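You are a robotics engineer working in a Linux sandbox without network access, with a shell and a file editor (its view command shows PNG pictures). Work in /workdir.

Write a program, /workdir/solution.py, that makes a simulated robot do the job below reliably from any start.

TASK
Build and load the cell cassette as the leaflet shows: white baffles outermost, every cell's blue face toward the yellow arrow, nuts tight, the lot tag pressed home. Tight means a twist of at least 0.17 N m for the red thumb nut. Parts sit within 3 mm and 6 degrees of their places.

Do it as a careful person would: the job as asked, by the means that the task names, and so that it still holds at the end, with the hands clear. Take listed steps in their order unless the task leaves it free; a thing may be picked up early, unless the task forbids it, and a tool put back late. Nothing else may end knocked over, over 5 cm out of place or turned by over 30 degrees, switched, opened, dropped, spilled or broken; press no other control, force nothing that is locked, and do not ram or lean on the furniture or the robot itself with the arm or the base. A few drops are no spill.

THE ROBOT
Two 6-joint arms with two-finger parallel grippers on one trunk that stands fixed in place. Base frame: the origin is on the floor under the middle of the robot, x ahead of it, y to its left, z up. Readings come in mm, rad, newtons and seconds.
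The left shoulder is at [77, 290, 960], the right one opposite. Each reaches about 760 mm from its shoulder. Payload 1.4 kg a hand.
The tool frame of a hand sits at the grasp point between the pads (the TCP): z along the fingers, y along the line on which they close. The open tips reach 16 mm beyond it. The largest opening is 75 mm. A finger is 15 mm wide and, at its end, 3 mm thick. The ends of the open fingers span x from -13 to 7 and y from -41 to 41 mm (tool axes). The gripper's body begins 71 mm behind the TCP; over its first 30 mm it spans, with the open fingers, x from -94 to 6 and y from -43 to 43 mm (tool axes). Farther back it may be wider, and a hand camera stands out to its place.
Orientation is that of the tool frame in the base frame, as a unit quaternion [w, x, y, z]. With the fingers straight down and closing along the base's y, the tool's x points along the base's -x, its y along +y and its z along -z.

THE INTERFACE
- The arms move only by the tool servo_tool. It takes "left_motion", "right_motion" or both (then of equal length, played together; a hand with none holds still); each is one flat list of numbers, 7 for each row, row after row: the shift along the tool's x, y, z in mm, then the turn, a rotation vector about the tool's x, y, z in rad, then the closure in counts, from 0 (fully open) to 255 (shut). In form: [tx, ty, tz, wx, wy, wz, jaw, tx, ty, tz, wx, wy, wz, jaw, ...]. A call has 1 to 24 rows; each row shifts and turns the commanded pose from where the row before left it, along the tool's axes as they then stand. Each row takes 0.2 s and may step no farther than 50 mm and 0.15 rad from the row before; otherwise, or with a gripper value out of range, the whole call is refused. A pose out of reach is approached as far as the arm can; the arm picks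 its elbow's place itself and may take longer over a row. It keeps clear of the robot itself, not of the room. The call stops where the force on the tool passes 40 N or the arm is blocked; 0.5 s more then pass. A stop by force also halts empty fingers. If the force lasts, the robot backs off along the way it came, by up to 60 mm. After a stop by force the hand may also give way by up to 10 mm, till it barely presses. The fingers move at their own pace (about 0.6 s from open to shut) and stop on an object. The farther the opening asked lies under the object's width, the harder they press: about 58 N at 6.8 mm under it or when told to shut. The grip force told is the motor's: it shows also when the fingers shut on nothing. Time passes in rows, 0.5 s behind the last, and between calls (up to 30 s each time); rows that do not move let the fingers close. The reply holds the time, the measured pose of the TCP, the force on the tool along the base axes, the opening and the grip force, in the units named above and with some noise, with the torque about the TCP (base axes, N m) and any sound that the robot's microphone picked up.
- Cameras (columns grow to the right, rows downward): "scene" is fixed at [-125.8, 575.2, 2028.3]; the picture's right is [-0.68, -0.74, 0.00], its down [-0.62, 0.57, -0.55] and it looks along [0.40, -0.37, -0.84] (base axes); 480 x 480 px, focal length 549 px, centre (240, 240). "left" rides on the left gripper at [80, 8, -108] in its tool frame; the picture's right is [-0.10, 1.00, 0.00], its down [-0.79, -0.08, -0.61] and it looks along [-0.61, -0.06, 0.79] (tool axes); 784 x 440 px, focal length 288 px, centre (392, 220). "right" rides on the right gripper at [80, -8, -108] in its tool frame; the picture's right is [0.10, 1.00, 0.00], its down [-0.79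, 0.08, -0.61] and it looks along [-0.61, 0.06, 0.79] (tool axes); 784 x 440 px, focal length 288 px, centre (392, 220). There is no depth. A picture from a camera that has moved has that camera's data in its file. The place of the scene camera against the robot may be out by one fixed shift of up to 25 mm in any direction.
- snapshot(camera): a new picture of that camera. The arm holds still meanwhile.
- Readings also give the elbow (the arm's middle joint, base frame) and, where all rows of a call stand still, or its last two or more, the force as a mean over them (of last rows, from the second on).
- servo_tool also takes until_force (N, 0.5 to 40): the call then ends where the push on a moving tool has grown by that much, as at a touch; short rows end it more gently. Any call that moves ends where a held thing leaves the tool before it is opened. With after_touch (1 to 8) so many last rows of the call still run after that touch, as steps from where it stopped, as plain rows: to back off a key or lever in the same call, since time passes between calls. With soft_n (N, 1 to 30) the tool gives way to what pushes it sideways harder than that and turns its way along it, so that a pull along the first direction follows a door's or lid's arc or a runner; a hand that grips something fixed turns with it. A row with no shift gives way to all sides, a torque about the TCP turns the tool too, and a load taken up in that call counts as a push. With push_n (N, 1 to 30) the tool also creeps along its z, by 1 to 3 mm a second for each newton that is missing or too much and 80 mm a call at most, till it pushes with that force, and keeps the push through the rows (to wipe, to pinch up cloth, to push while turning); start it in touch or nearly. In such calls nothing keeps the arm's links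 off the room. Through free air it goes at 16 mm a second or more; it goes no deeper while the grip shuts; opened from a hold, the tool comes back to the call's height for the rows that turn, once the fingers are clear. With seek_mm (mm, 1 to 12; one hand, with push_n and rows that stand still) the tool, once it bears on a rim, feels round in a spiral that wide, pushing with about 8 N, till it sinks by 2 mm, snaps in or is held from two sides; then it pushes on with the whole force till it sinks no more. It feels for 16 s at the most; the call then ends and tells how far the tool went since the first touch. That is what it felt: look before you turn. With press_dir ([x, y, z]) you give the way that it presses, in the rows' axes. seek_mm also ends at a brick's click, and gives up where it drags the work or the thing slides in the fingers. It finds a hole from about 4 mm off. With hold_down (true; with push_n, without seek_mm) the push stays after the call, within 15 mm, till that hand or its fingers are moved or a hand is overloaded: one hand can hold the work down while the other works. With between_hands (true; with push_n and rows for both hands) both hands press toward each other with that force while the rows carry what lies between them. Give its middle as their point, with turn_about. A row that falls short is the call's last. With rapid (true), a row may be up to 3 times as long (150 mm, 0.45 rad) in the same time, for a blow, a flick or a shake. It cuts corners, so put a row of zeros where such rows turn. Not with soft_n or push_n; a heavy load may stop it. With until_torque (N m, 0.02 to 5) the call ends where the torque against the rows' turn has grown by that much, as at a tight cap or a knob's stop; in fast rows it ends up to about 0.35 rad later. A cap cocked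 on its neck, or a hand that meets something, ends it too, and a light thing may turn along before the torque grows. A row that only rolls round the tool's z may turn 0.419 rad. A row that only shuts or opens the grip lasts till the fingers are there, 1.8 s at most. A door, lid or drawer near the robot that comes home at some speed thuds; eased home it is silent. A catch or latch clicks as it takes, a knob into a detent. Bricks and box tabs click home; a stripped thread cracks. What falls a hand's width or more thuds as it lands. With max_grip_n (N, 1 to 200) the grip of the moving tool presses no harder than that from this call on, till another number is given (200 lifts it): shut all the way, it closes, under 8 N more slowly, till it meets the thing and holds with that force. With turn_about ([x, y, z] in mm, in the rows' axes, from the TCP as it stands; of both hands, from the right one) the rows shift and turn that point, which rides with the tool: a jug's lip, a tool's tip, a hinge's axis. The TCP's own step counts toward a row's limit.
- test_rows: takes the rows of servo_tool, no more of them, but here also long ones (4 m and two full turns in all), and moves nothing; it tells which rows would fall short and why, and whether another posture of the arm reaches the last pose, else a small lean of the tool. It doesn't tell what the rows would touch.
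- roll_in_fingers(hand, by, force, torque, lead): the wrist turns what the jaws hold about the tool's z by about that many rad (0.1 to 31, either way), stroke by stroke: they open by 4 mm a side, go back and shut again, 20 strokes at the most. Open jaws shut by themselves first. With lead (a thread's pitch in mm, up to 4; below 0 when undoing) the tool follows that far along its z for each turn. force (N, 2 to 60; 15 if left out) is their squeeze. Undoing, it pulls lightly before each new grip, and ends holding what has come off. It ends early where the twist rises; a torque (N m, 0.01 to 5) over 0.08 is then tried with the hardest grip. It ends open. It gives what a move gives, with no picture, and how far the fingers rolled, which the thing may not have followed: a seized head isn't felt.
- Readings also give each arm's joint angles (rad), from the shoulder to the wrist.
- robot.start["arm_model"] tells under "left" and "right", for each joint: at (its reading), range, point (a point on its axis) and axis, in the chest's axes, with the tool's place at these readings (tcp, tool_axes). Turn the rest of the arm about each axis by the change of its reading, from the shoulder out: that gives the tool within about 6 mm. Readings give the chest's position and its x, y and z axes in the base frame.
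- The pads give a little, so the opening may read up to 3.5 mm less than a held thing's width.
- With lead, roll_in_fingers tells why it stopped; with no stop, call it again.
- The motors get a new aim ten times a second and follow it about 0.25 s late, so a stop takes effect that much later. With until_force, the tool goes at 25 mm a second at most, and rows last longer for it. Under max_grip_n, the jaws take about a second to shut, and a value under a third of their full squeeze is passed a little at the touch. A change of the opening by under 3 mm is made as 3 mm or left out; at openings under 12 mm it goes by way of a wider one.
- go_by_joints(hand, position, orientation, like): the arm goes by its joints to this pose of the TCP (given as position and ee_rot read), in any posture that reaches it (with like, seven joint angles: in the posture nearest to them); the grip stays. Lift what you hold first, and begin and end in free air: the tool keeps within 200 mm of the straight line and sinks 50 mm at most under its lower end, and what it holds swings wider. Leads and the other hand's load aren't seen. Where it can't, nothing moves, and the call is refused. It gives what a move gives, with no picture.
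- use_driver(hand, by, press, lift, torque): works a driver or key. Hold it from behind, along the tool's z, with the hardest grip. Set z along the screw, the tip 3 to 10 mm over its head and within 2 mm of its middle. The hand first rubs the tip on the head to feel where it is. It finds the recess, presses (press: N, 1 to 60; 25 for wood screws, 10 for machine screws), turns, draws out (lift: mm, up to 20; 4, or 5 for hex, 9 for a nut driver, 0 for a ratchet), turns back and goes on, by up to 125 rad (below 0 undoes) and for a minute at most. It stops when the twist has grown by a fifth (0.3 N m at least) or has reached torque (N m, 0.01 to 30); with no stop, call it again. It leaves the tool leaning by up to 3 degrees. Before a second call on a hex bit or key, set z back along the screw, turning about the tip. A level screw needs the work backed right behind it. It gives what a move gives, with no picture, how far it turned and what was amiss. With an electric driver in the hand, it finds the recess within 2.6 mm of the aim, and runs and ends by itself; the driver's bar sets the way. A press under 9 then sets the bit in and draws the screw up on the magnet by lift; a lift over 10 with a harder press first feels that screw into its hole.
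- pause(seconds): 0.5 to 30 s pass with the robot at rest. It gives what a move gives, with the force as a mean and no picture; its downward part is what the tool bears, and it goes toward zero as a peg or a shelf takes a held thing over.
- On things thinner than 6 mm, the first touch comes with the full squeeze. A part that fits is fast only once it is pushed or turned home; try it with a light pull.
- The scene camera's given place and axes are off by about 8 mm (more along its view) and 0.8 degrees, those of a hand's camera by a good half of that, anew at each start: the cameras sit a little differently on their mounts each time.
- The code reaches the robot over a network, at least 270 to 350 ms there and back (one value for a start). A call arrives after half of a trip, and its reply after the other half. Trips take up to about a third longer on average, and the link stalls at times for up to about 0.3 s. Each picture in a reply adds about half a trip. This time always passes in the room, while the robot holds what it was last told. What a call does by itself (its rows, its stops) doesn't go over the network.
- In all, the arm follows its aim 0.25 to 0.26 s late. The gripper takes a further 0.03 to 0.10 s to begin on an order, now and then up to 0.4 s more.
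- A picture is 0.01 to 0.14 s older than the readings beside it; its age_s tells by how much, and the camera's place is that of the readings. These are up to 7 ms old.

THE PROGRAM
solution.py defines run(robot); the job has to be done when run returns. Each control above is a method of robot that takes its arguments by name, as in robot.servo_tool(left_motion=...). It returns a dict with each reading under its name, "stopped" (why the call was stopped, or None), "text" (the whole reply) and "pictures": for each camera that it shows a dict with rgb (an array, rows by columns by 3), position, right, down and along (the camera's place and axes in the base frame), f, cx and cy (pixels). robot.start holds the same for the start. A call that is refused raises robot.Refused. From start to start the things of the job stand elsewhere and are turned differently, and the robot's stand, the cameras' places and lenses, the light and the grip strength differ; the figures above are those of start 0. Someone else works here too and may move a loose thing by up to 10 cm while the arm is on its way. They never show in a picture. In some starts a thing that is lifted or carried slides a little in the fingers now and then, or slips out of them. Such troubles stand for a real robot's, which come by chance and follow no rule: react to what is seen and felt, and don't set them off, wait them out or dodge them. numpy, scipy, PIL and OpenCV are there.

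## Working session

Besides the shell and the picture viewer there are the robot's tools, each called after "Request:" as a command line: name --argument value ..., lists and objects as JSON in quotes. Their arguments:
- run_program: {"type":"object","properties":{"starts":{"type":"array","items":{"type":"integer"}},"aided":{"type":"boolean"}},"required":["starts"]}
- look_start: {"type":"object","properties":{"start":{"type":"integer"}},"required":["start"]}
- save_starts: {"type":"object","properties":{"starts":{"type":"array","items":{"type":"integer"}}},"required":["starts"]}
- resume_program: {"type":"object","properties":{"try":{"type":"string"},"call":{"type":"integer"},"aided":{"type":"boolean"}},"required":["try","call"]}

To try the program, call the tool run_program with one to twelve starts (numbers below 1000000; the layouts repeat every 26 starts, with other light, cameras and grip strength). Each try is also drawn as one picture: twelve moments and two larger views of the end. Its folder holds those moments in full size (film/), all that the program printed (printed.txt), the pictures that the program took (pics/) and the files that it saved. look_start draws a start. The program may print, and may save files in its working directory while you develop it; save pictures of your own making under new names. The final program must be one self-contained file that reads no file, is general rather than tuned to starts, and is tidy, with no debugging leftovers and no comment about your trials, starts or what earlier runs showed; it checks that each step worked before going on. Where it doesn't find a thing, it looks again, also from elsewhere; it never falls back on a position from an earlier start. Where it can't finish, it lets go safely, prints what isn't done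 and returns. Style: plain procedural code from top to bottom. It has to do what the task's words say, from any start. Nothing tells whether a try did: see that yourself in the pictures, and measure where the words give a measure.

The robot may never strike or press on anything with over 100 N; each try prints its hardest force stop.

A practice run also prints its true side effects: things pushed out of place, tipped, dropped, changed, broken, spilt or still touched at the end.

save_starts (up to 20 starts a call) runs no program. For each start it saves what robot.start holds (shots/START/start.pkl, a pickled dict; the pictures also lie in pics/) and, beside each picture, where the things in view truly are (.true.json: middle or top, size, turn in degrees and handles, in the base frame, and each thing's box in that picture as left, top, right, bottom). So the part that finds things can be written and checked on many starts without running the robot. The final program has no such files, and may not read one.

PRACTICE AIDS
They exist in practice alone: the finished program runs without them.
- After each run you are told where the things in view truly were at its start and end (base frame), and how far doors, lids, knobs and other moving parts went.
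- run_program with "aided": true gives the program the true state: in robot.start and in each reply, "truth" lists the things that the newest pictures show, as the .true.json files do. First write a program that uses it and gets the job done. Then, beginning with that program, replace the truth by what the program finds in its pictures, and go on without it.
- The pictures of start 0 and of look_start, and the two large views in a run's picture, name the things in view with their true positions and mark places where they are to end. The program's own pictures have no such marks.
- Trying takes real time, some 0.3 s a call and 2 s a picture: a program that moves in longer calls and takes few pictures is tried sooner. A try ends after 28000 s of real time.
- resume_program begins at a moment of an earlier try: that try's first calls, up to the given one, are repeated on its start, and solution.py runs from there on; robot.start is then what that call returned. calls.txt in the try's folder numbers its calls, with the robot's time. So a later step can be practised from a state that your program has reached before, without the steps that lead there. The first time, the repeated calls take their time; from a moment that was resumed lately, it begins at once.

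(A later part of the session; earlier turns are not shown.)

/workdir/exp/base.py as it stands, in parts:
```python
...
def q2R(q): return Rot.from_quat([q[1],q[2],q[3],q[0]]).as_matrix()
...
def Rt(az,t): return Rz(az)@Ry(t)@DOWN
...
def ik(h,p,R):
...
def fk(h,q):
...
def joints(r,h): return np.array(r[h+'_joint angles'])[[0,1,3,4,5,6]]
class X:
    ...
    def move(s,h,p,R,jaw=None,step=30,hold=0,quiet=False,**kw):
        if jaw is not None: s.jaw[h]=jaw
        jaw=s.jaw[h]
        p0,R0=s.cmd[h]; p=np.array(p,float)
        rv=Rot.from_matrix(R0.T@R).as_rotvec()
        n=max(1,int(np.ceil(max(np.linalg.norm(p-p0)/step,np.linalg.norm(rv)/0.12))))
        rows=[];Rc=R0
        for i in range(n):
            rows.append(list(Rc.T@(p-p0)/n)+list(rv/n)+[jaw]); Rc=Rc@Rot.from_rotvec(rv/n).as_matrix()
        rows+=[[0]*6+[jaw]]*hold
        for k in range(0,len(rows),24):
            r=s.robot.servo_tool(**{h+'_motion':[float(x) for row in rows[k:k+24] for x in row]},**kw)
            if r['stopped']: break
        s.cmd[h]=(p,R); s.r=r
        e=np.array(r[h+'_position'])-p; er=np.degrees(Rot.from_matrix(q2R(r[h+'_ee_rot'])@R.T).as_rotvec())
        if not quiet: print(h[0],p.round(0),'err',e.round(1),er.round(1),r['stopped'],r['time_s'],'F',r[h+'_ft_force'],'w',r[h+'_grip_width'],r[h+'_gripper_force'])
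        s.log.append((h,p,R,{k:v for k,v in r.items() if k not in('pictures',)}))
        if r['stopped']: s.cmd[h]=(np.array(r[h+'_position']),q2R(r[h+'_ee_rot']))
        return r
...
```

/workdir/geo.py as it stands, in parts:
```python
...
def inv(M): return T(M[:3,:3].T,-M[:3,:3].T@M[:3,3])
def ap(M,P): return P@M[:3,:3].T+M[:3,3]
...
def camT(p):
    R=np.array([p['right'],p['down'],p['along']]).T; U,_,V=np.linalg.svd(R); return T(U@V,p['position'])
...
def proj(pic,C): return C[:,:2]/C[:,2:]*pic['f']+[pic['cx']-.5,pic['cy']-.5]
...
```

View /workdir/v/m.png

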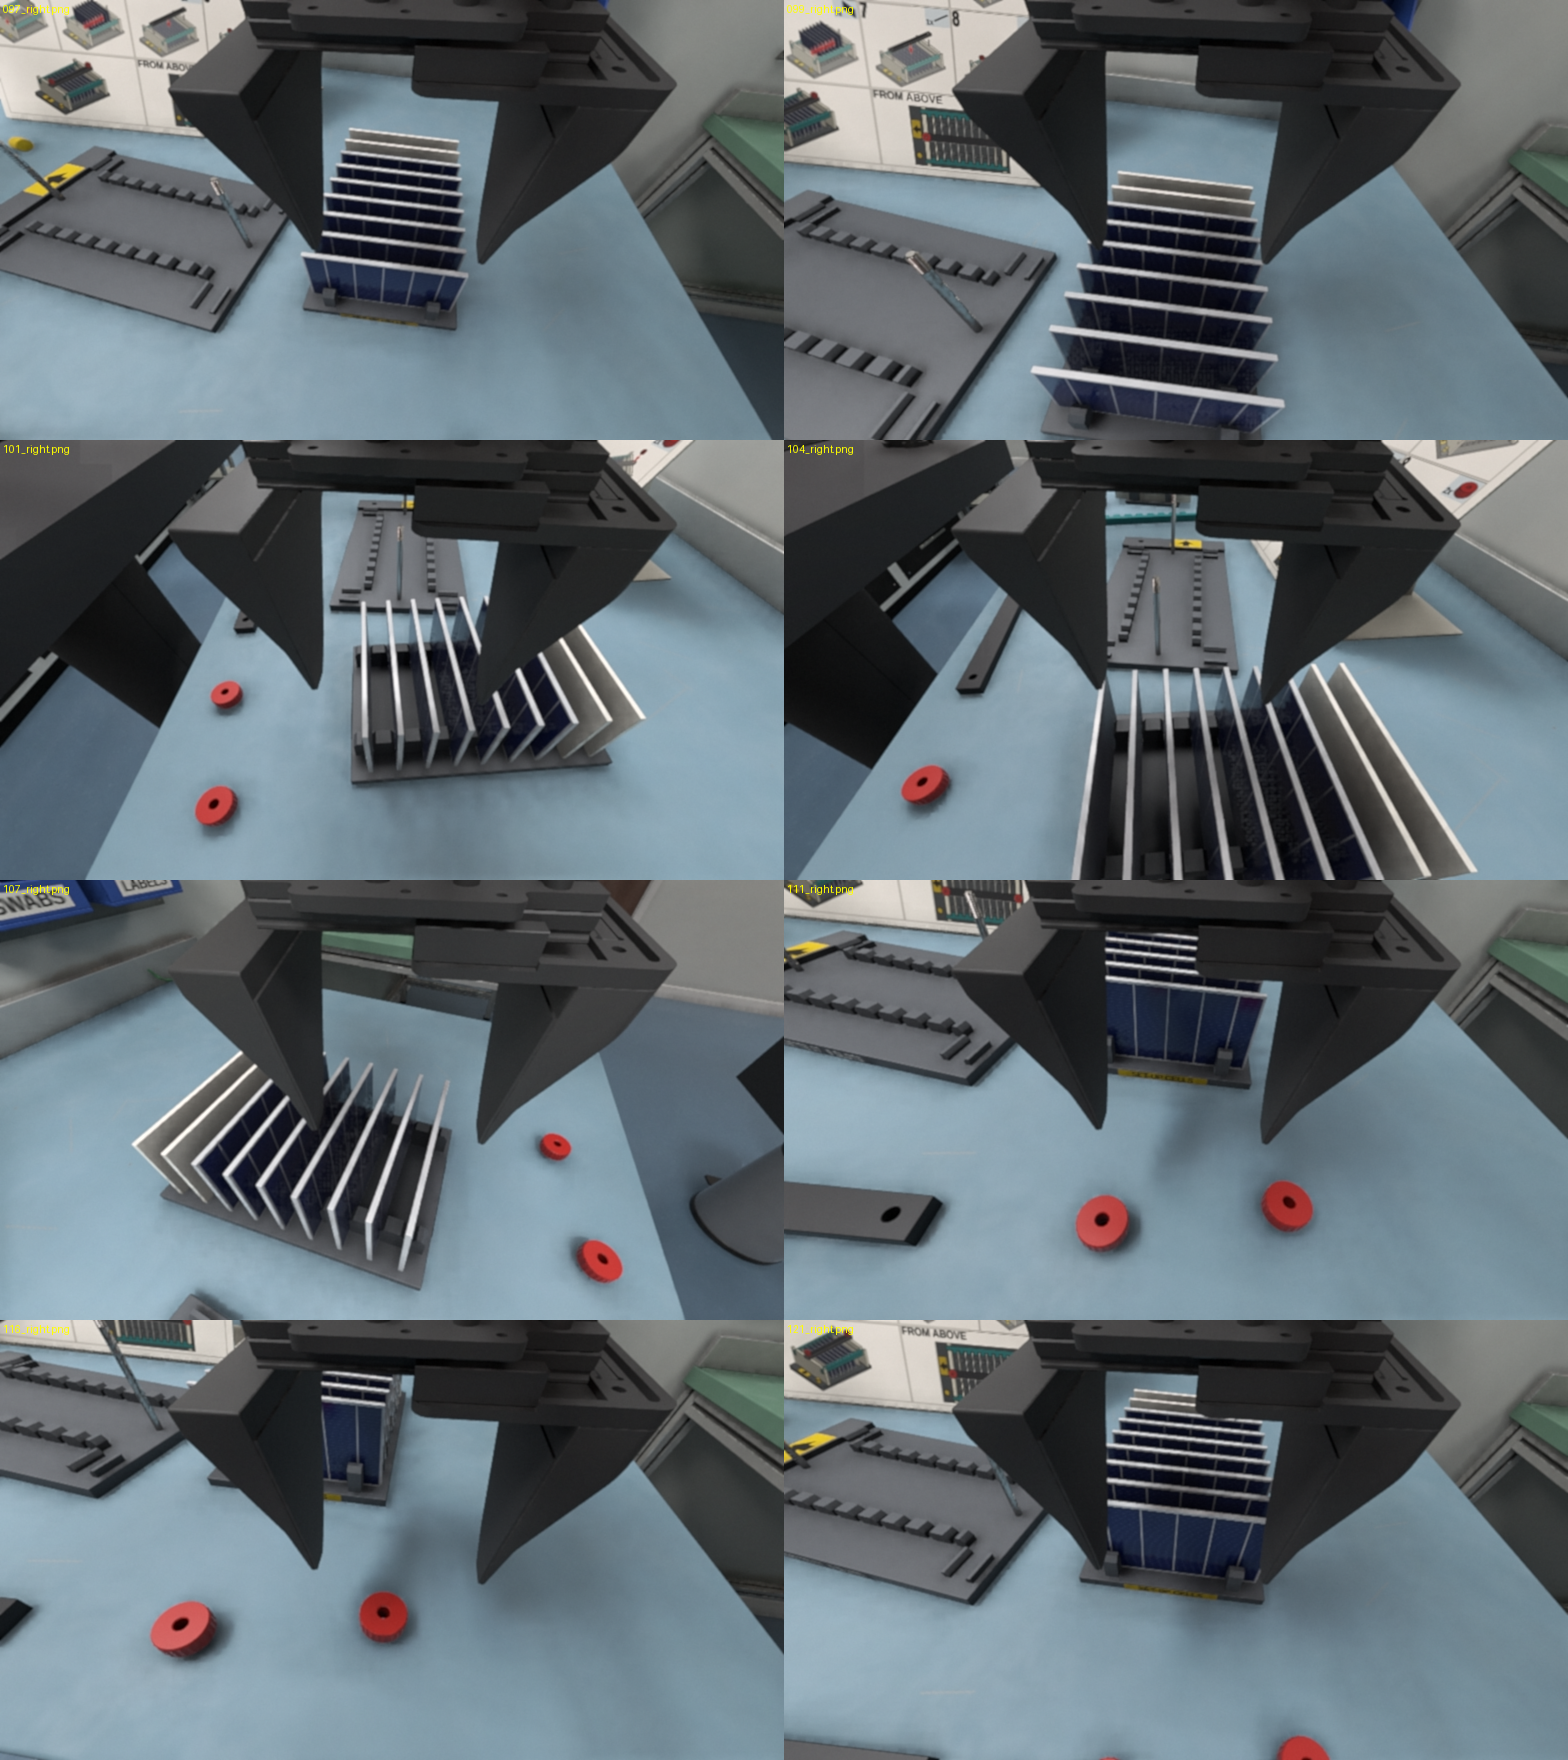

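View /workdir/v/m2.png

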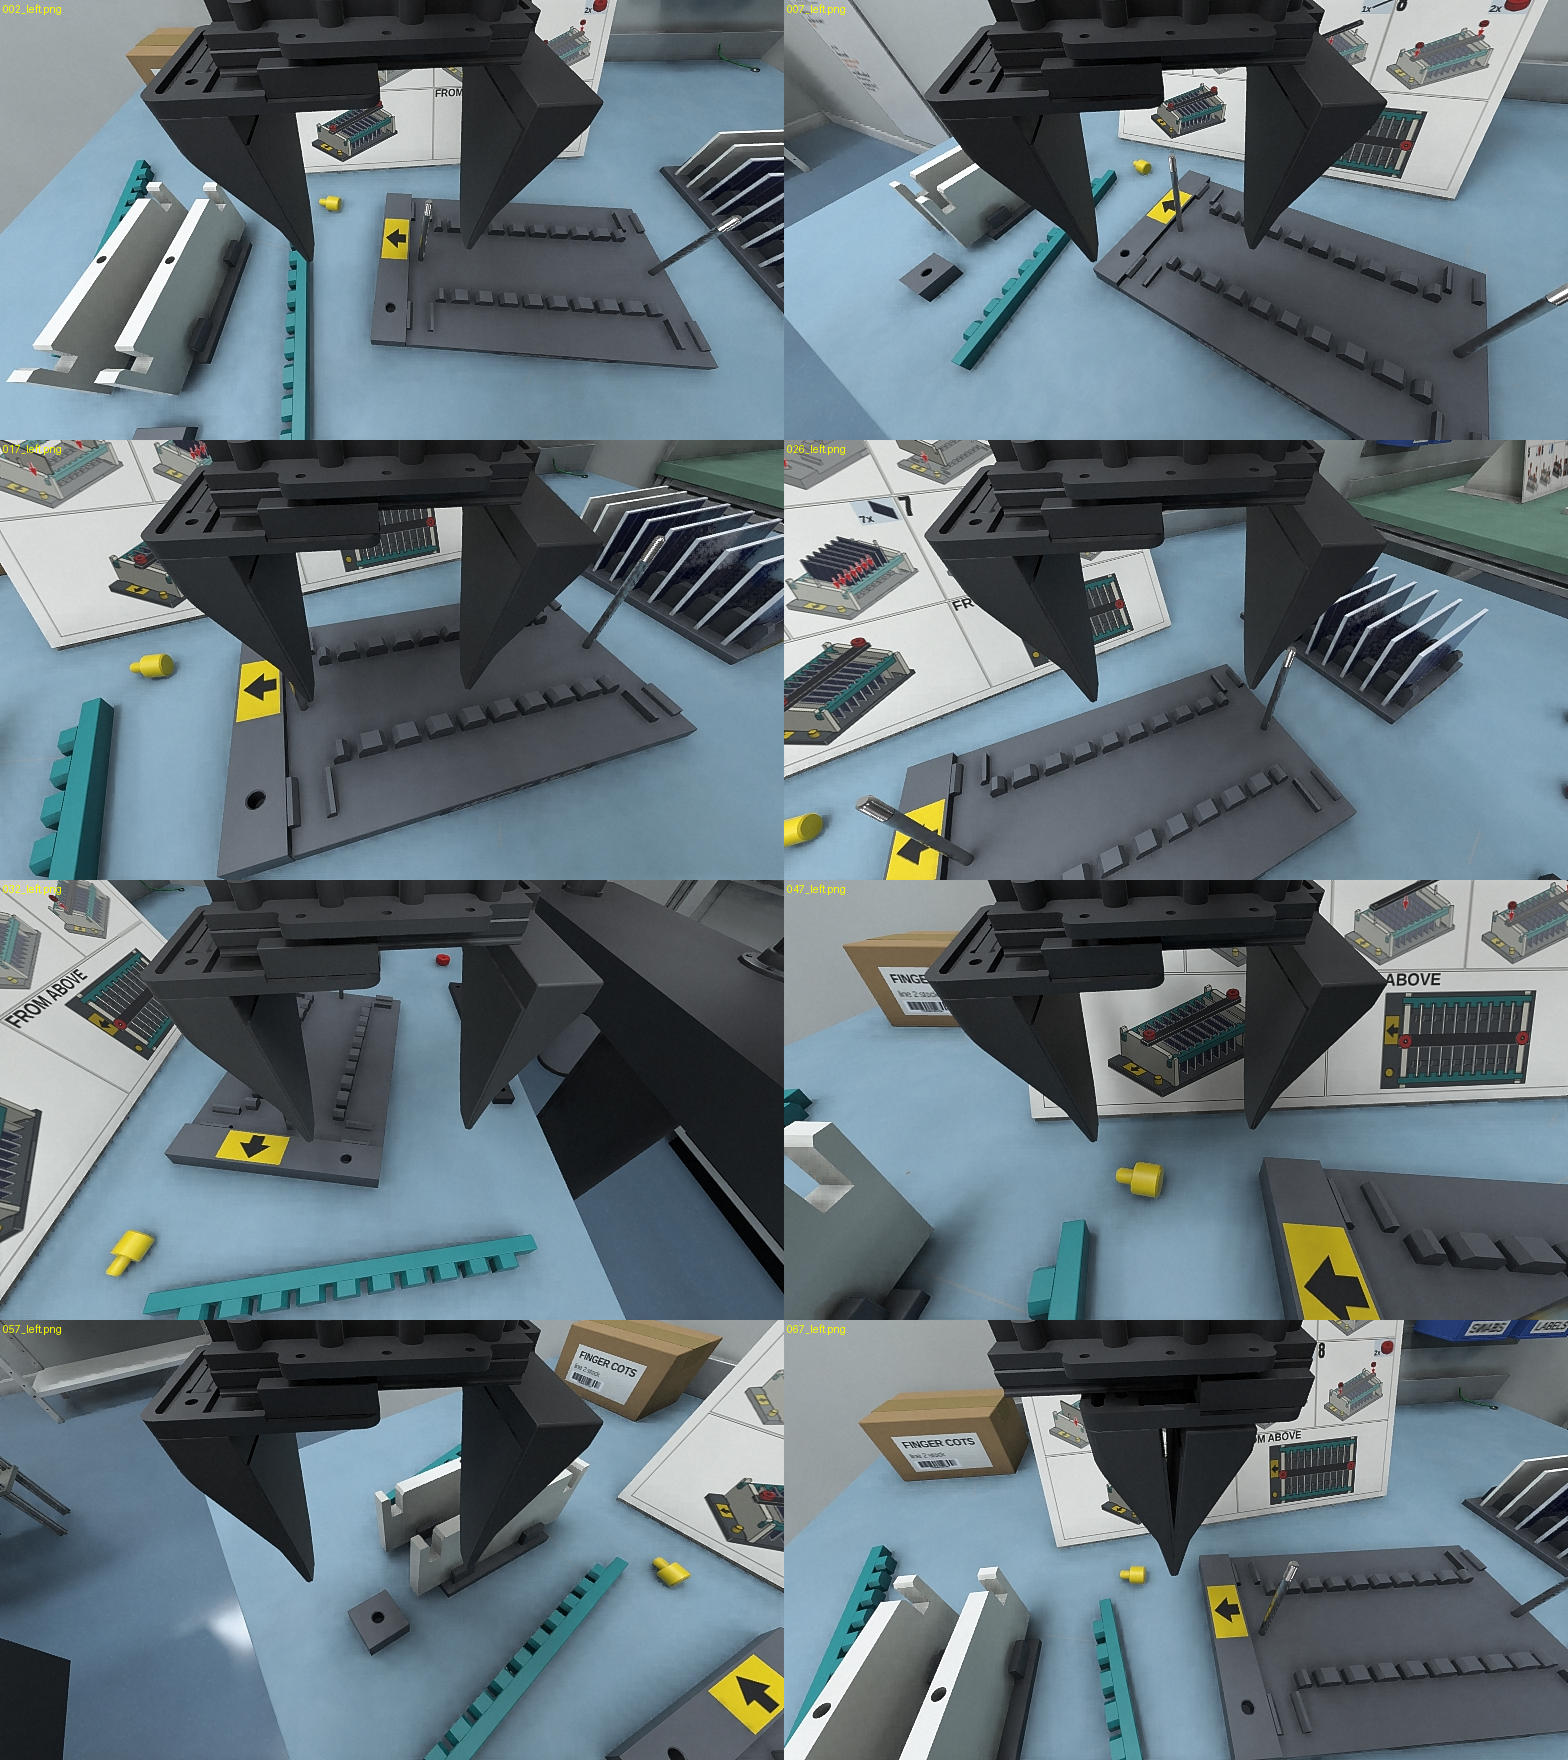

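```bash
cd /workdir && cat > top.py <<'EOF'
from geo import *
import json,glob,sys
def rect(pic,X,Y,z=740):
    P=np.stack([X,Y,np.full_like(X,z)],-1).reshape(-1,3); Q=ap(inv(camT(pic)),P); ok=Q[:,2]>20
    uv=proj(pic,np.where(ok[:,None],Q,1)).astype(np.float32); uv[~ok]=-9
    return cv2.remap(pic['rgb'],uv[:,0].reshape(X.shape),uv[:,1].reshape(X.shape),cv2.INTER_LINEAR)
s=2.6
X,Y=np.meshgrid(np.arange(900,150,-s),np.arange(700,-650,-s),indexing='ij')
ims=[]
for k in range(26):
    st=pickle.load(open(f'shots/{k}/start.pkl','rb')); im=rect(st['pictures']['scene'],X,Y)
    tr=json.load(open(glob.glob(f'shots/{k}/pics/*scene.true.json')[0]))
    if k==0: print(tr if isinstance(tr,list) else {a:b for a,b in tr.items()})
    ims.append(im)
    px=lambda x,y:(int((700-y)/s),int((900-x)/s))
    for y in(-300,300): cv2.circle(im,px(60,y),int(480/s),(255,255,0),1)
    cv2.putText(im,str(k),(5,20),0,.7,(255,0,0),2)
while len(ims)%15: ims.append(ims[0]*0)
for j in range(2): cv2.imwrite(f'v/top{j}.png',np.vstack([np.hstack(ims[15*j+i:15*j+i+3]) for i in range(0,15,3)])[...,::-1])
EOF
python3 top.py | cut -c1-900
```

```text
{'time_s': 0.0, 'things': [{'name': 'cassette base', 'centre': [483.0, 70.0, 790.0], 'size': [286.0, 168.0, 101.0], 'yaw': -96.0, 'tilt': 0, 'foot_top_z': [740.0, 841.0], 'box': [167, 225, 244, 302]}, {'name': 'end plate', 'centre': [465.0, 427.0, 781.0], 'size': [12.0, 168.0, 66.0], 'yaw': -92.0, 'tilt': 0, 'foot_top_z': [748.0, 814.0], 'box': [98, 303, 147, 366]}, {'name': 'side comb', 'centre': [423.0, 285.0, 747.0], 'size': [248.0, 18.0, 14.0], 'yaw': 8.0, 'tilt': 0, 'foot_top_z': [740.0, 754.0], 'box': [145, 284, 221, 345]}, {'name': 'end plate', 'centre': [463.0, 373.0, 781.0], 'size': [12.0, 168.0, 66.0], 'yaw': -92.0, 'tilt': 0, 'foot_top_z': [748.0,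 814.0], 'box': [117, 290, 165, 352]}, {'name': 'side comb', 'centre': [532.0, 502.0, 747.0], 'size': [248.0, 18.0, 14.0], 'yaw': -168.0, 'tilt': 0, 'foot_top_z': [740.0, 754.0], 'box': [45, 313, 123, 372]}, {'name': 'baffle plate', '
```

View /workdir/v/top0.png

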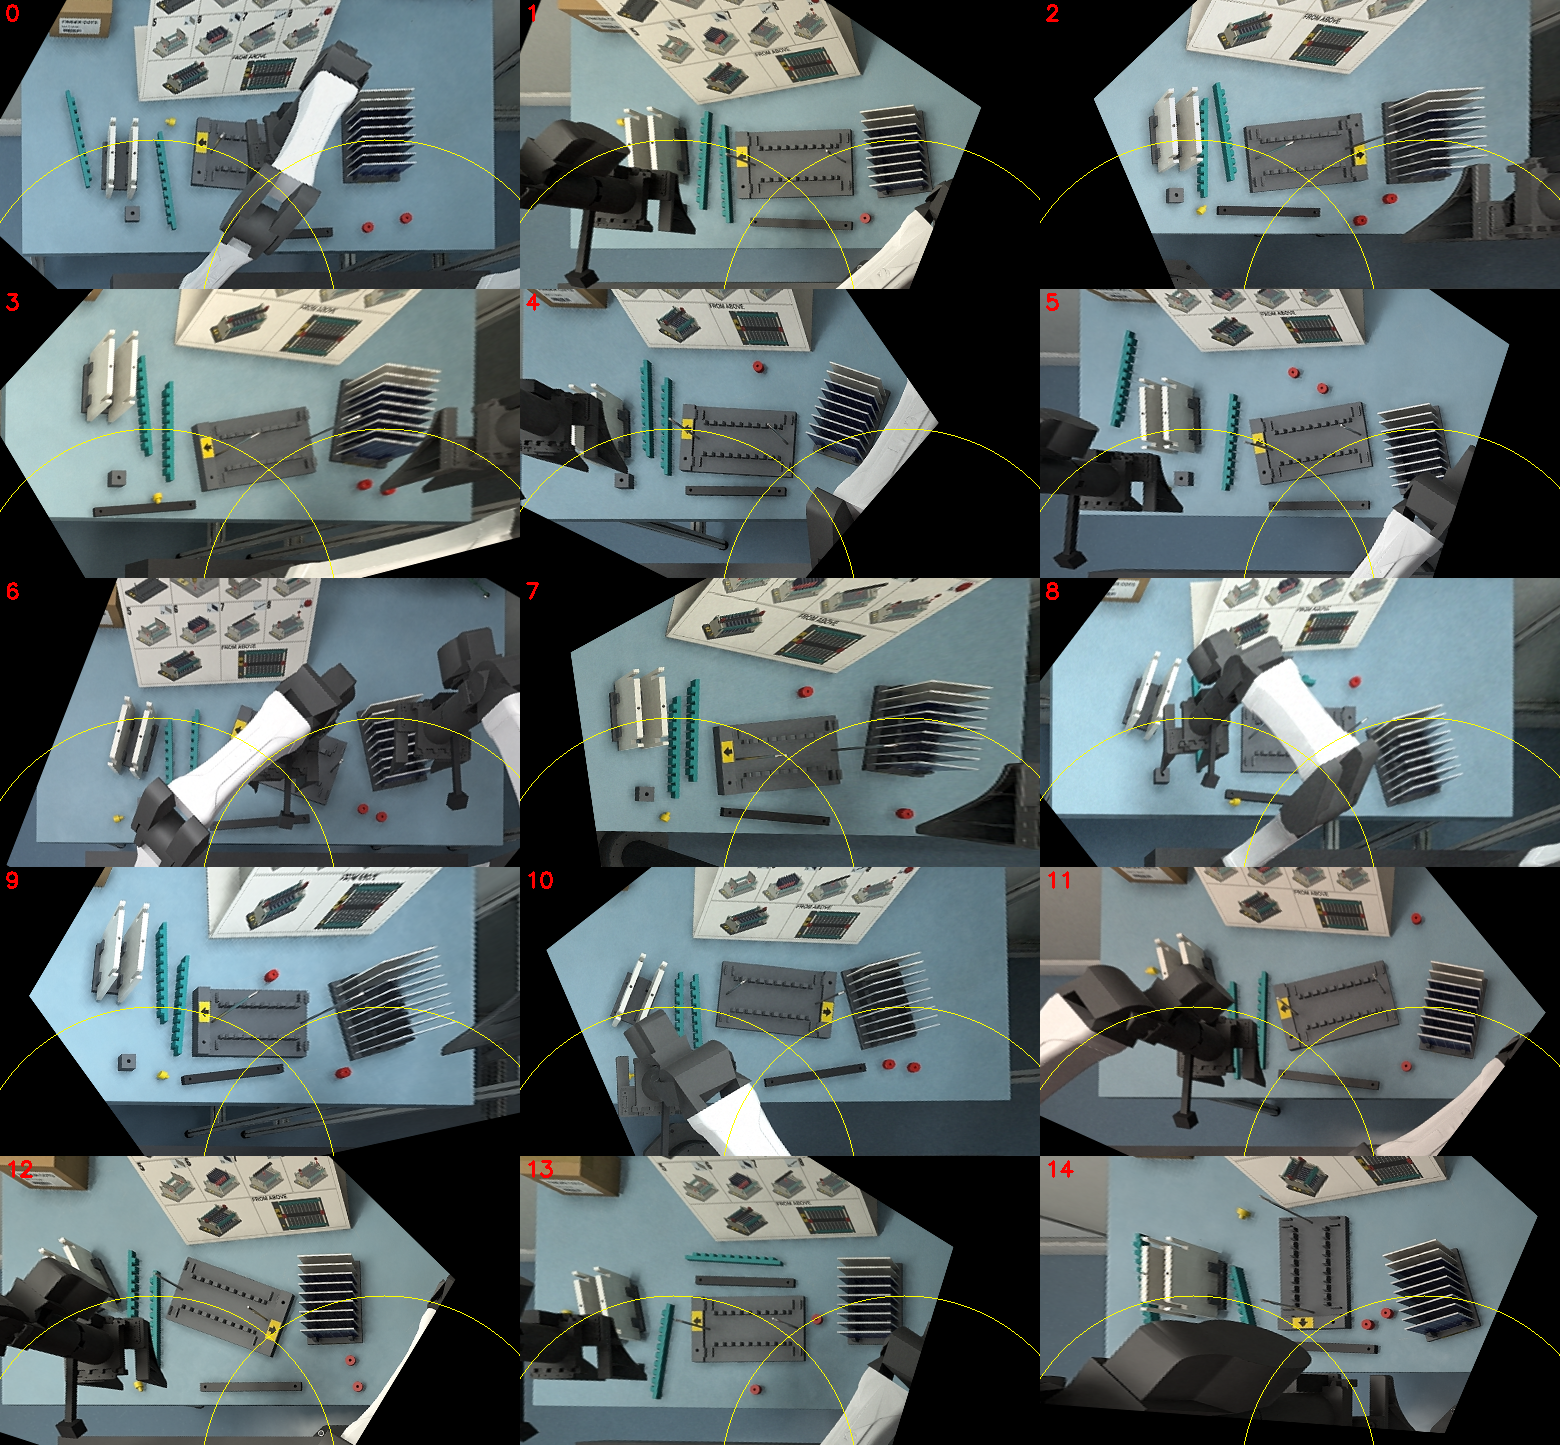

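View /workdir/v/top1.png

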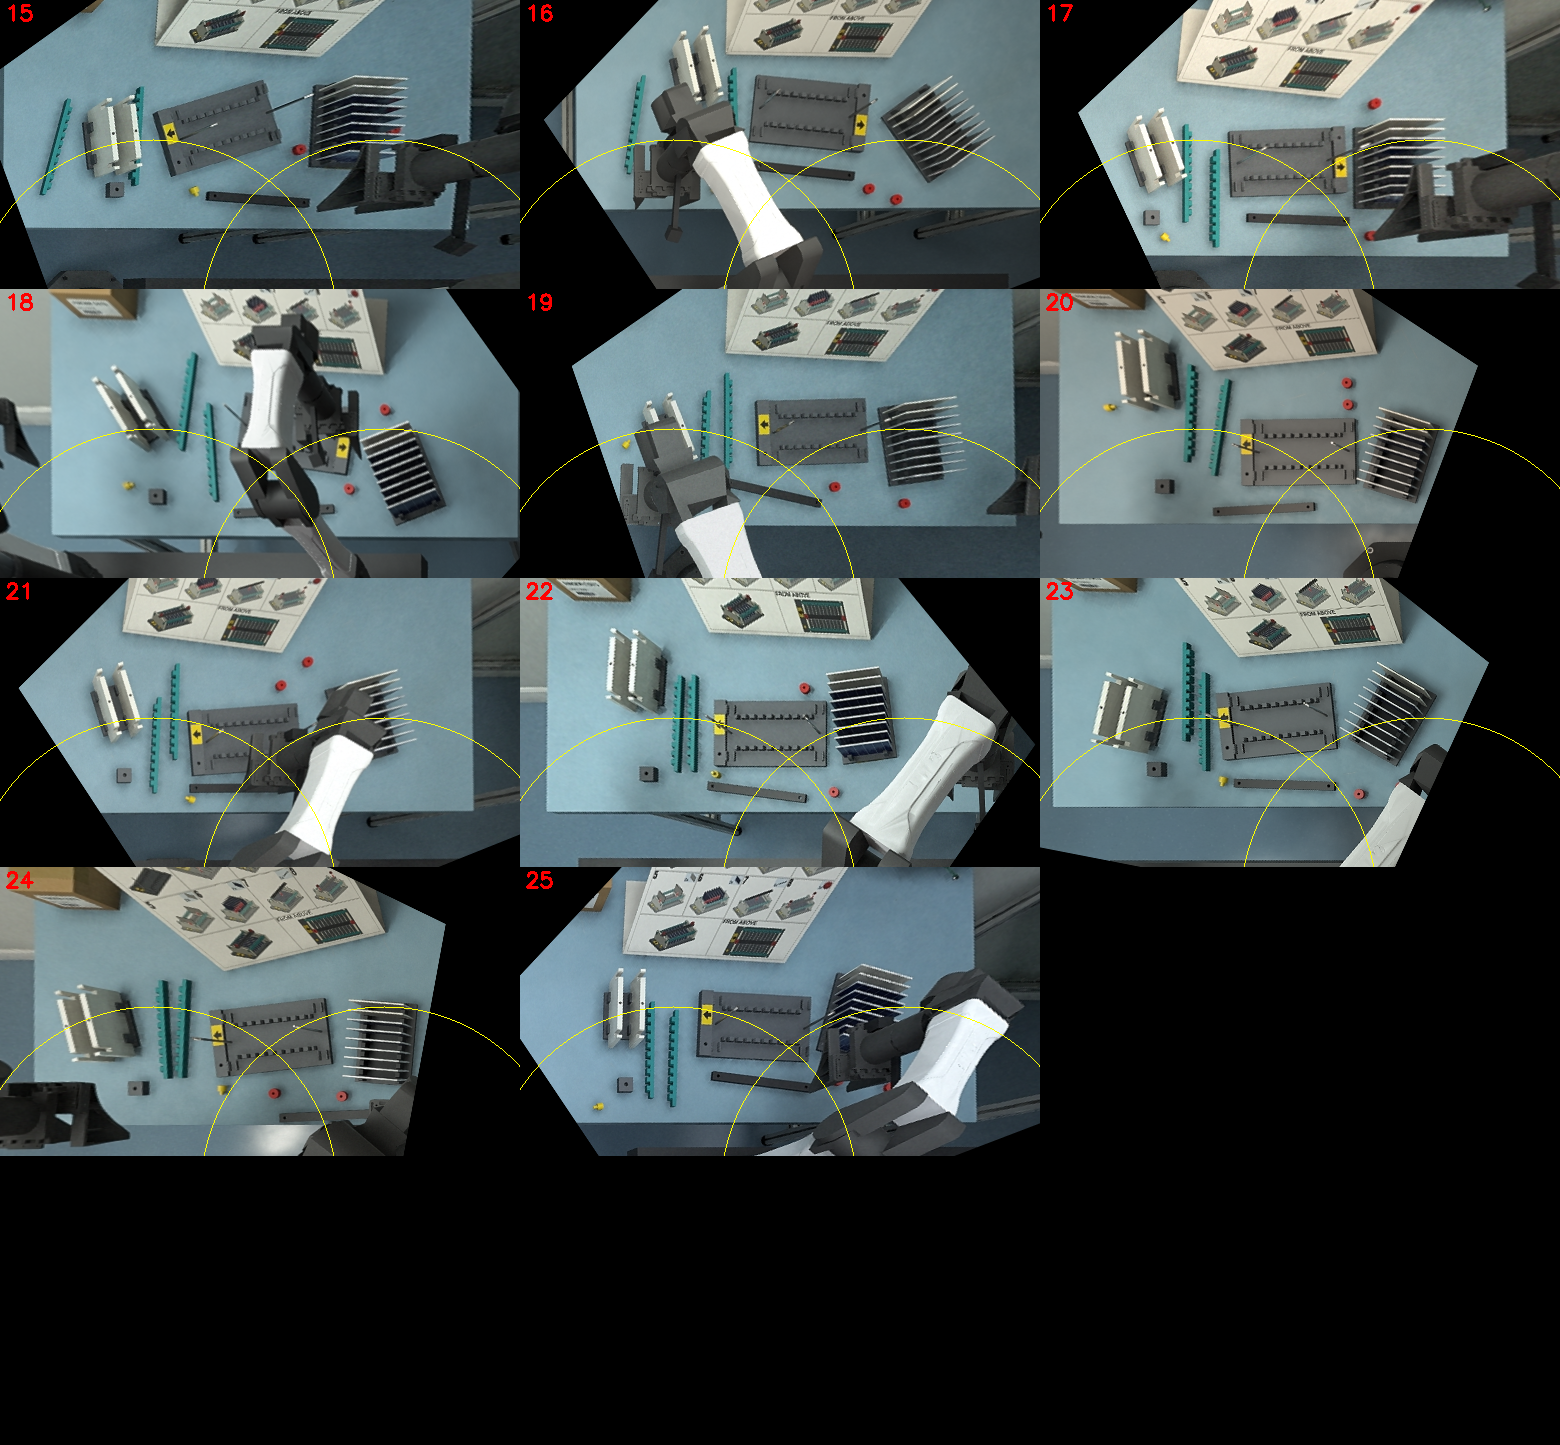

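```bash
cd /workdir && cat > exp/e4.py <<'EOF'
def run(robot):
    x=X(robot); h='left'; rng=np.random.default_rng(1); L=[]
    def go(path,tag,**kw):
        p0,R0=x.cmd[h]; rows=[]
        for q in path:
            p,R=fk(h,q); rows+=list(R0.T@(p-p0))+list(Rot.from_matrix(R0.T@R).as_rotvec())+[0]; p0,R0=p,R
        r=robot.servo_tool(left_motion=[float(v) for v in rows],**kw); x.cmd[h]=(p0,R0)
        q=ik(h,r[h+'_position'],q2R(r[h+'_ee_rot']))[0]
        L.append((tag,np.array(path),q,joints(r,h),r[h+'_ft_force'],r['time_s'],r['stopped'])); return q
    for p,az,lean in (((450,110,880),0,-25),((420,330,850),0,0)):
        x.move(h,p,Rt(az,lean)); q0=ik(h,p,Rt(az,lean))[0]
        for v in list(range(0,30,3))+list(range(30,-30,-3))+list(range(-30,31,3)): go([q0+v*1e-3],'stair')
        qc=q0+.03
        for k in range(24):
            q1=q0+rng.uniform(-.05,.05,6); n=(1,3,8)[k%3]
            go([qc+(q1-qc)*(i+1)/n for i in range(n)],'rand%d'%n); qc=q1
        B=np.array([5,15,11,8,8,6])*1e-3
        for k in range(18):
            q1=q0+rng.uniform(-.05,.05,6); A=(2.,3.,2.)[k%3]; m=(1,1,2)[k%3]; n=12//m
            go([q1]*2+[q1+B*A*(-1)**i*(1-i/n) for i in range(n) for _ in range(m)]+[q1],'dith%d'%(k%3))
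    pickle.dump(L,open('log.pkl','wb'))
EOF
cat exp/base.py exp/e4.py > solution.py
```

```text
(no output)
```

Request:
run_program --starts '[0,1,2]' --aided true

```text
start 0: the program crashed; ended at 102 s after 78 calls; force stops 0; side effects: none; picture: runs/009_start0/film.png
truly, at the start (base frame, mm): cassette base middle [483.0, 70.0, 790.0], turned -96.0 degrees; end plate middle [465.0, 427.0, 781.0], turned -92.0 degrees; side comb middle [423.0, 285.0, 747.0], turned 8.0 degrees; end plate middle [463.0, 373.0, 781.0], turned -92.0 degrees; side comb middle [532.0, 502.0, 747.0], turned -168.0 degrees; baffle plate middle [587.0, -232.0, 780.0], turned -89.0 degrees; half-cut solar cell middle [433.0, -236.0, 780.0], turned -89.0 degrees; half-cut solar cell middle [455.0, -235.0, 780.0], turned -89.0 degrees; half-cut solar cell middle [477.0, -235.0, 780.0], turned -89.0 degrees; half-cut solar cell middle [499.0, -234.0, 780.0], turned -89.0 degrees; half-cut solar cell middle [521.0, -234.0, 780.0], turned -89.0 degrees; half-cut solar cell middle [543.0, -233.0, 780.0], turned -89.0 degrees; half-cut solar cell middle [565.0, -233.0, 780.0], turned -89.0 degrees; baffle plate middle [609.0, -232.0, 780.0], turned -89.0 degrees; locking bar middle [285.0, -7.0, 745.0], turned -87.0 degrees; red thumb nut middle [323.0, -318.0, 747.0], turned -87.0 degrees
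truly, at the end (base frame, mm): cassette base middle [483.0, 70.0, 790.0], turned -96.0 degrees; end plate middle [465.0, 427.0, 781.0], turned -92.0 degrees; side comb middle [423.0, 285.0, 747.0], turned 8.0 degrees; end plate middle [463.0, 373.0, 781.0], turned -92.0 degrees; side comb middle [532.0, 502.0, 747.0], turned -168.0 degrees; baffle plate middle [587.0, -232.0, 780.0], turned -89.0 degrees; half-cut solar cell middle [433.0, -236.0, 780.0], turned -89.0 degrees; half-cut solar cell middle [455.0, -235.0, 780.0], turned -89.0 degrees; half-cut solar cell middle [477.0, -235.0, 780.0], turned -89.0 degrees; half-cut solar cell middle [499.0, -234.0, 780.0], turned -89.0 degrees; half-cut solar cell middle [521.0, -234.0, 780.0], turned -89.0 degrees; half-cut solar cell middle [543.0, -233.0, 780.0], turned -89.0 degrees; half-cut solar cell middle [565.0, -233.0, 780.0], turned -89.0 degrees; baffle plate middle [609.0, -232.0, 780.0], turned -89.0 degrees; locking bar middle [285.0, -7.0, 745.0], turned -87.0 degrees; red thumb nut middle [323.0, -318.0, 747.0], turned -87.0 degrees
l [450. 110. 880.] err [-0.2 -3.7  7.5] [-0.5 -0.2 -0.3] None 2.1 F [-0.9, 0.2, 0.4] w 75.0 0.1
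Traceback (most recent call last):
  File "solution.py", line 83, in run
    go([q1]*2+[q1+B*A*(-1)**i*(1-i/n) for i in range(n) for _ in range(m)]+[q1],'dith%d'%(k%3))
    ~~^^^^^^^^^^^^^^^^^^^^^^^^^^^^^^^^^^^^^^^^^^^^^^^^^^^^^^^^^^^^^^^^^^^^^^^^^^^^^^^^^^^^^^^^^
  File "solution.py", line 70, in go
    r=robot.servo_tool(left_motion=[float(v) for v in rows],**kw); x.cmd[h]=(p0,R0)
Refused: row 4 steps farther than a row can; nothing moved

start 1: the program crashed; ended at 102 s after 78 calls; force stops 0; side effects: none; picture: runs/009_start1/film.png
truly, at the start (base frame, mm): cassette base middle [460.0, -27.0, 790.0], turned -88.0 degrees; end plate middle [486.0, 321.0, 781.0], turned -85.0 degrees; side comb middle [433.0, 149.0, 747.0], turned 3.0 degrees; end plate middle [491.0, 268.0, 781.0], turned -85.0 degrees; side comb middle [468.0, 203.0, 747.0], turned -3.0 degrees; baffle plate middle [551.0, -284.0, 780.0], turned -83.0 degrees; half-cut solar cell middle [398.0, -303.0, 780.0], turned -83.0 degrees; half-cut solar cell middle [420.0, -300.0, 780.0], turned -83.0 degrees; half-cut solar cell middle [442.0, -298.0, 780.0], turned -83.0 degrees; half-cut solar cell middle [464.0, -295.0, 780.0], turned -83.0 degrees; half-cut solar cell middle [486.0, -292.0, 780.0], turned -83.0 degrees; half-cut solar cell middle [507.0, -289.0, 780.0], turned -83.0 degrees; half-cut solar cell middle [529.0, -286.0, 780.0], turned -83.0 degrees; baffle plate middle [573.0, -281.0, 780.0], turned -83.0 degrees; locking bar middle [308.0, -42.0, 745.0], turned -92.0 degrees; red thumb nut middle [321.0, -206.0, 747.0], turned -70.0 degrees
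truly, at the end (base frame, mm): cassette base middle [460.0, -27.0, 790.0], turned -88.0 degrees; end plate middle [486.0, 321.0, 781.0], turned -85.0 degrees; side comb middle [433.0, 149.0, 747.0], turned 3.0 degrees; end plate middle [491.0, 268.0, 781.0], turned -85.0 degrees; side comb middle [468.0, 203.0, 747.0], turned -3.0 degrees; baffle plate middle [551.0, -284.0, 780.0], turned -83.0 degrees; half-cut solar cell middle [398.0, -303.0, 780.0], turned -83.0 degrees; half-cut solar cell middle [420.0, -300.0, 780.0], turned -83.0 degrees; half-cut solar cell middle [442.0, -298.0, 780.0], turned -83.0 degrees; half-cut solar cell middle [464.0, -295.0, 780.0], turned -83.0 degrees; half-cut solar cell middle [486.0, -292.0, 780.0], turned -83.0 degrees; half-cut solar cell middle [507.0, -289.0, 780.0], turned -83.0 degrees; half-cut solar cell middle [529.0, -286.0, 780.0], turned -83.0 degrees; baffle plate middle [573.0, -281.0, 780.0], turned -83.0 degrees; locking bar middle [308.0, -42.0, 745.0], turned -92.0 degrees; red thumb nut middle [321.0, -206.0, 747.0], turned -70.0 degrees
l [450. 110. 880.] err [ 0.3 -2.6 10.3] [-0.6 -0.1 -0.3] None 2.4 F [0.4, -0.2, 0.8] w 75.0 0.1
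Traceback (most recent call last):
  File "solution.py", line 83, in run
    go([q1]*2+[q1+B*A*(-1)**i*(1-i/n) for i in range(n) for _ in range(m)]+[q1],'dith%d'%(k%3))
    ~~^^^^^^^^^^^^^^^^^^^^^^^^^^^^^^^^^^^^^^^^^^^^^^^^^^^^^^^^^^^^^^^^^^^^^^^^^^^^^^^^^^^^^^^^^
  File "solution.py", line 70, in go
    r=robot.servo_tool(left_motion=[float(v) for v in rows],**kw); x.cmd[h]=(p0,R0)
Refused: row 4 steps farther than a row can; nothing moved

start 2: the program crashed; ended at 103 s after 78 calls; force stops 0; side effects: none; picture: runs/009_start2/film.png
truly, at the start (base frame, mm): cassette base middle [498.0, 40.0, 790.0], turned 96.0 degrees; end plate middle [532.0, 411.0, 781.0], turned -86.0 degrees; side comb middle [551.0, 242.0, 747.0], turned -171.0 degrees; end plate middle [536.0, 357.0, 781.0], turned -86.0 degrees; side comb middle [510.0, 299.0, 747.0], turned 0.0 degrees; baffle plate middle [596.0, -237.0, 780.0], turned -86.0 degrees; half-cut solar cell middle [442.0, -247.0, 780.0], turned -86.0 degrees; half-cut solar cell middle [464.0, -245.0, 780.0], turned -86.0 degrees; half-cut solar cell middle [486.0, -244.0, 780.0], turned -86.0 degrees; half-cut solar cell middle [508.0, -243.0, 780.0], turned -86.0 degrees; half-cut solar cell middle [530.0, -241.0, 780.0], turned -86.0 degrees; half-cut solar cell middle [552.0, -240.0, 780.0], turned -86.0 degrees; half-cut solar cell middle [574.0, -238.0, 780.0], turned -86.0 degrees; baffle plate middle [618.0, -235.0, 780.0], turned -86.0 degrees; locking bar middle [351.0, 130.0, 745.0], turned -91.0 degrees; red thumb nut middle [383.0, -175.0, 747.0], turned 92.0 degrees
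truly, at the end (base frame, mm): cassette base middle [498.0, 40.0, 790.0], turned 96.0 degrees; end plate middle [532.0, 411.0, 781.0], turned -86.0 degrees; side comb middle [551.0, 242.0, 747.0], turned -171.0 degrees; end plate middle [536.0, 357.0, 781.0], turned -86.0 degrees; side comb middle [510.0, 299.0, 747.0], turned 0.0 degrees; baffle plate middle [596.0, -237.0, 780.0], turned -86.0 degrees; half-cut solar cell middle [442.0, -247.0, 780.0], turned -86.0 degrees; half-cut solar cell middle [464.0, -245.0, 780.0], turned -86.0 degrees; half-cut solar cell middle [486.0, -244.0, 780.0], turned -86.0 degrees; half-cut solar cell middle [508.0, -243.0, 780.0], turned -86.0 degrees; half-cut solar cell middle [530.0, -241.0, 780.0], turned -86.0 degrees; half-cut solar cell middle [552.0, -240.0, 780.0], turned -86.0 degrees; half-cut solar cell middle [574.0, -238.0, 780.0], turned -86.0 degrees; baffle plate middle [618.0, -235.0, 780.0], turned -86.0 degrees; locking bar middle [351.0, 130.0, 745.0], turned -91.0 degrees; red thumb nut middle [383.0, -175.0, 747.0], turned 92.0 degrees
l [450. 110. 880.] err [-3.2 -5.3  4.3] [-0.6  0.  -0.4] None 2.4 F [0.7, -0.6, 0.8] w 75.0 0.1
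Traceback (most recent call last):
  File "solution.py", line 83, in run
    go([q1]*2+[q1+B*A*(-1)**i*(1-i/n) for i in range(n) for _ in range(m)]+[q1],'dith%d'%(k%3))
    ~~^^^^^^^^^^^^^^^^^^^^^^^^^^^^^^^^^^^^^^^^^^^^^^^^^^^^^^^^^^^^^^^^^^^^^^^^^^^^^^^^^^^^^^^^^
  File "solution.py", line 70, in go
    r=robot.servo_tool(left_motion=[float(v) for v in rows],**kw); x.cmd[h]=(p0,R0)
Refused: row 4 steps farther than a row can; nothing moved
```

```bash
ls /workdir/runs
```

```text
003_start1
004_start0
005_start0
006_start0
007_start0
008_start0
009_start0
009_start1
009_start2
```

```bash
cd /workdir && sed -i 's/A=(2.,3.,2.)\[k%3\]/A=(1.5,2.2,1.5)[k%3]/' exp/e4.py && cat exp/base.py exp/e4.py > solution.py
```

```text
(no output)
```

Request:
run_program --starts '[0,1]' --aided true

```text
start 0: the program crashed; ended at 158 s after 92 calls; force stops 0; side effects: none; picture: runs/010_start0/film.png
truly, at the start (base frame, mm): cassette base middle [483.0, 70.0, 790.0], turned -96.0 degrees; end plate middle [465.0, 427.0, 781.0], turned -92.0 degrees; side comb middle [423.0, 285.0, 747.0], turned 8.0 degrees; end plate middle [463.0, 373.0, 781.0], turned -92.0 degrees; side comb middle [532.0, 502.0, 747.0], turned -168.0 degrees; baffle plate middle [587.0, -232.0, 780.0], turned -89.0 degrees; half-cut solar cell middle [433.0, -236.0, 780.0], turned -89.0 degrees; half-cut solar cell middle [455.0, -235.0, 780.0], turned -89.0 degrees; half-cut solar cell middle [477.0, -235.0, 780.0], turned -89.0 degrees; half-cut solar cell middle [499.0, -234.0, 780.0], turned -89.0 degrees; half-cut solar cell middle [521.0, -234.0, 780.0], turned -89.0 degrees; half-cut solar cell middle [543.0, -233.0, 780.0], turned -89.0 degrees; half-cut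 solar cell middle [565.0, -233.0, 780.0], turned -89.0 degrees; baffle plate middle [609.0, -232.0, 780.0], turned -89.0 degrees; locking bar middle [285.0, -7.0, 745.0], turned -87.0 degrees; red thumb nut middle [323.0, -318.0, 747.0], turned -87.0 degrees
truly, at the end (base frame, mm): cassette base middle [483.0, 70.0, 790.0], turned -96.0 degrees; end plate middle [465.0, 427.0, 781.0], turned -92.0 degrees; side comb middle [423.0, 285.0, 747.0], turned 8.0 degrees; end plate middle [463.0, 373.0, 781.0], turned -92.0 degrees; side comb middle [532.0, 502.0, 747.0], turned -168.0 degrees; baffle plate middle [587.0, -232.0, 780.0], turned -89.0 degrees; half-cut solar cell middle [433.0, -236.0, 780.0], turned -89.0 degrees; half-cut solar cell middle [455.0, -235.0, 780.0], turned -89.0 degrees; half-cut solar cell middle [477.0, -235.0, 780.0], turned -89.0 degrees; half-cut solar cell middle [499.0, -234.0, 780.0], turned -89.0 degrees; half-cut solar cell middle [521.0, -234.0, 780.0], turned -89.0 degrees; half-cut solar cell middle [543.0, -233.0, 780.0], turned -89.0 degrees; half-cut solar cell middle [565.0, -233.0, 780.0], turned -89.0 degrees; baffle plate middle [609.0, -232.0, 780.0], turned -89.0 degrees; locking bar middle [285.0, -7.0, 745.0], turned -87.0 degrees; red thumb nut middle [323.0, -318.0, 747.0], turned -87.0 degrees
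l [450. 110. 880.] err [ 0.2 -3.5  6.7] [-0.7 -0.3 -0. ] None 2.3 F [-1.1, 0.4, 0.4] w 75.0 0.1
Traceback (most recent call last):
  File "solution.py", line 83, in run
    go([q1]*2+[q1+B*A*(-1)**i*(1-i/n) for i in range(n) for _ in range(m)]+[q1],'dith%d'%(k%3))
    ~~^^^^^^^^^^^^^^^^^^^^^^^^^^^^^^^^^^^^^^^^^^^^^^^^^^^^^^^^^^^^^^^^^^^^^^^^^^^^^^^^^^^^^^^^^
  File "solution.py", line 70, in go
    r=robot.servo_tool(left_motion=[float(v) for v in rows],**kw); x.cmd[h]=(p0,R0)
Refused: row 1 steps farther than a row can; nothing moved

start 1: the program crashed; ended at 156 s after 92 calls; force stops 0; side effects: none; picture: runs/010_start1/film.png
truly, at the start (base frame, mm): cassette base middle [460.0, -27.0, 790.0], turned -88.0 degrees; end plate middle [486.0, 321.0, 781.0], turned -85.0 degrees; side comb middle [433.0, 149.0, 747.0], turned 3.0 degrees; end plate middle [491.0, 268.0, 781.0], turned -85.0 degrees; side comb middle [468.0, 203.0, 747.0], turned -3.0 degrees; baffle plate middle [551.0, -284.0, 780.0], turned -83.0 degrees; half-cut solar cell middle [398.0, -303.0, 780.0], turned -83.0 degrees; half-cut solar cell middle [420.0, -300.0, 780.0], turned -83.0 degrees; half-cut solar cell middle [442.0, -298.0, 780.0], turned -83.0 degrees; half-cut solar cell middle [464.0, -295.0, 780.0], turned -83.0 degrees; half-cut solar cell middle [486.0, -292.0, 780.0], turned -83.0 degrees; half-cut solar cell middle [507.0, -289.0, 780.0], turned -83.0 degrees; half-cut solar cell middle [529.0, -286.0, 780.0], turned -83.0 degrees; baffle plate middle [573.0, -281.0, 780.0], turned -83.0 degrees; locking bar middle [308.0, -42.0, 745.0], turned -92.0 degrees; red thumb nut middle [321.0, -206.0, 747.0], turned -70.0 degrees
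truly, at the end (base frame, mm): cassette base middle [460.0, -27.0, 790.0], turned -88.0 degrees; end plate middle [486.0, 321.0, 781.0], turned -85.0 degrees; side comb middle [433.0, 149.0, 747.0], turned 3.0 degrees; end plate middle [491.0, 268.0, 781.0], turned -85.0 degrees; side comb middle [468.0, 203.0, 747.0], turned -3.0 degrees; baffle plate middle [551.0, -284.0, 780.0], turned -83.0 degrees; half-cut solar cell middle [398.0, -303.0, 780.0], turned -83.0 degrees; half-cut solar cell middle [420.0, -300.0, 780.0], turned -83.0 degrees; half-cut solar cell middle [442.0, -298.0, 780.0], turned -83.0 degrees; half-cut solar cell middle [464.0, -295.0, 780.0], turned -83.0 degrees; half-cut solar cell middle [486.0, -292.0, 780.0], turned -83.0 degrees; half-cut solar cell middle [507.0, -289.0, 780.0], turned -83.0 degrees; half-cut solar cell middle [529.0, -286.0, 780.0], turned -83.0 degrees; baffle plate middle [573.0, -281.0, 780.0], turned -83.0 degrees; locking bar middle [308.0, -42.0, 745.0], turned -92.0 degrees; red thumb nut middle [321.0, -206.0, 747.0], turned -70.0 degrees
l [450. 110. 880.] err [ 0.3 -2.6 10.3] [-0.6 -0.1 -0.3] None 2.4 F [0.4, -0.2, 0.8] w 75.0 0.1
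Traceback (most recent call last):
  File "solution.py", line 83, in run
    go([q1]*2+[q1+B*A*(-1)**i*(1-i/n) for i in range(n) for _ in range(m)]+[q1],'dith%d'%(k%3))
    ~~^^^^^^^^^^^^^^^^^^^^^^^^^^^^^^^^^^^^^^^^^^^^^^^^^^^^^^^^^^^^^^^^^^^^^^^^^^^^^^^^^^^^^^^^^
  File "solution.py", line 70, in go
    r=robot.servo_tool(left_motion=[float(v) for v in rows],**kw); x.cmd[h]=(p0,R0)
Refused: row 1 steps farther than a row can; nothing moved
```

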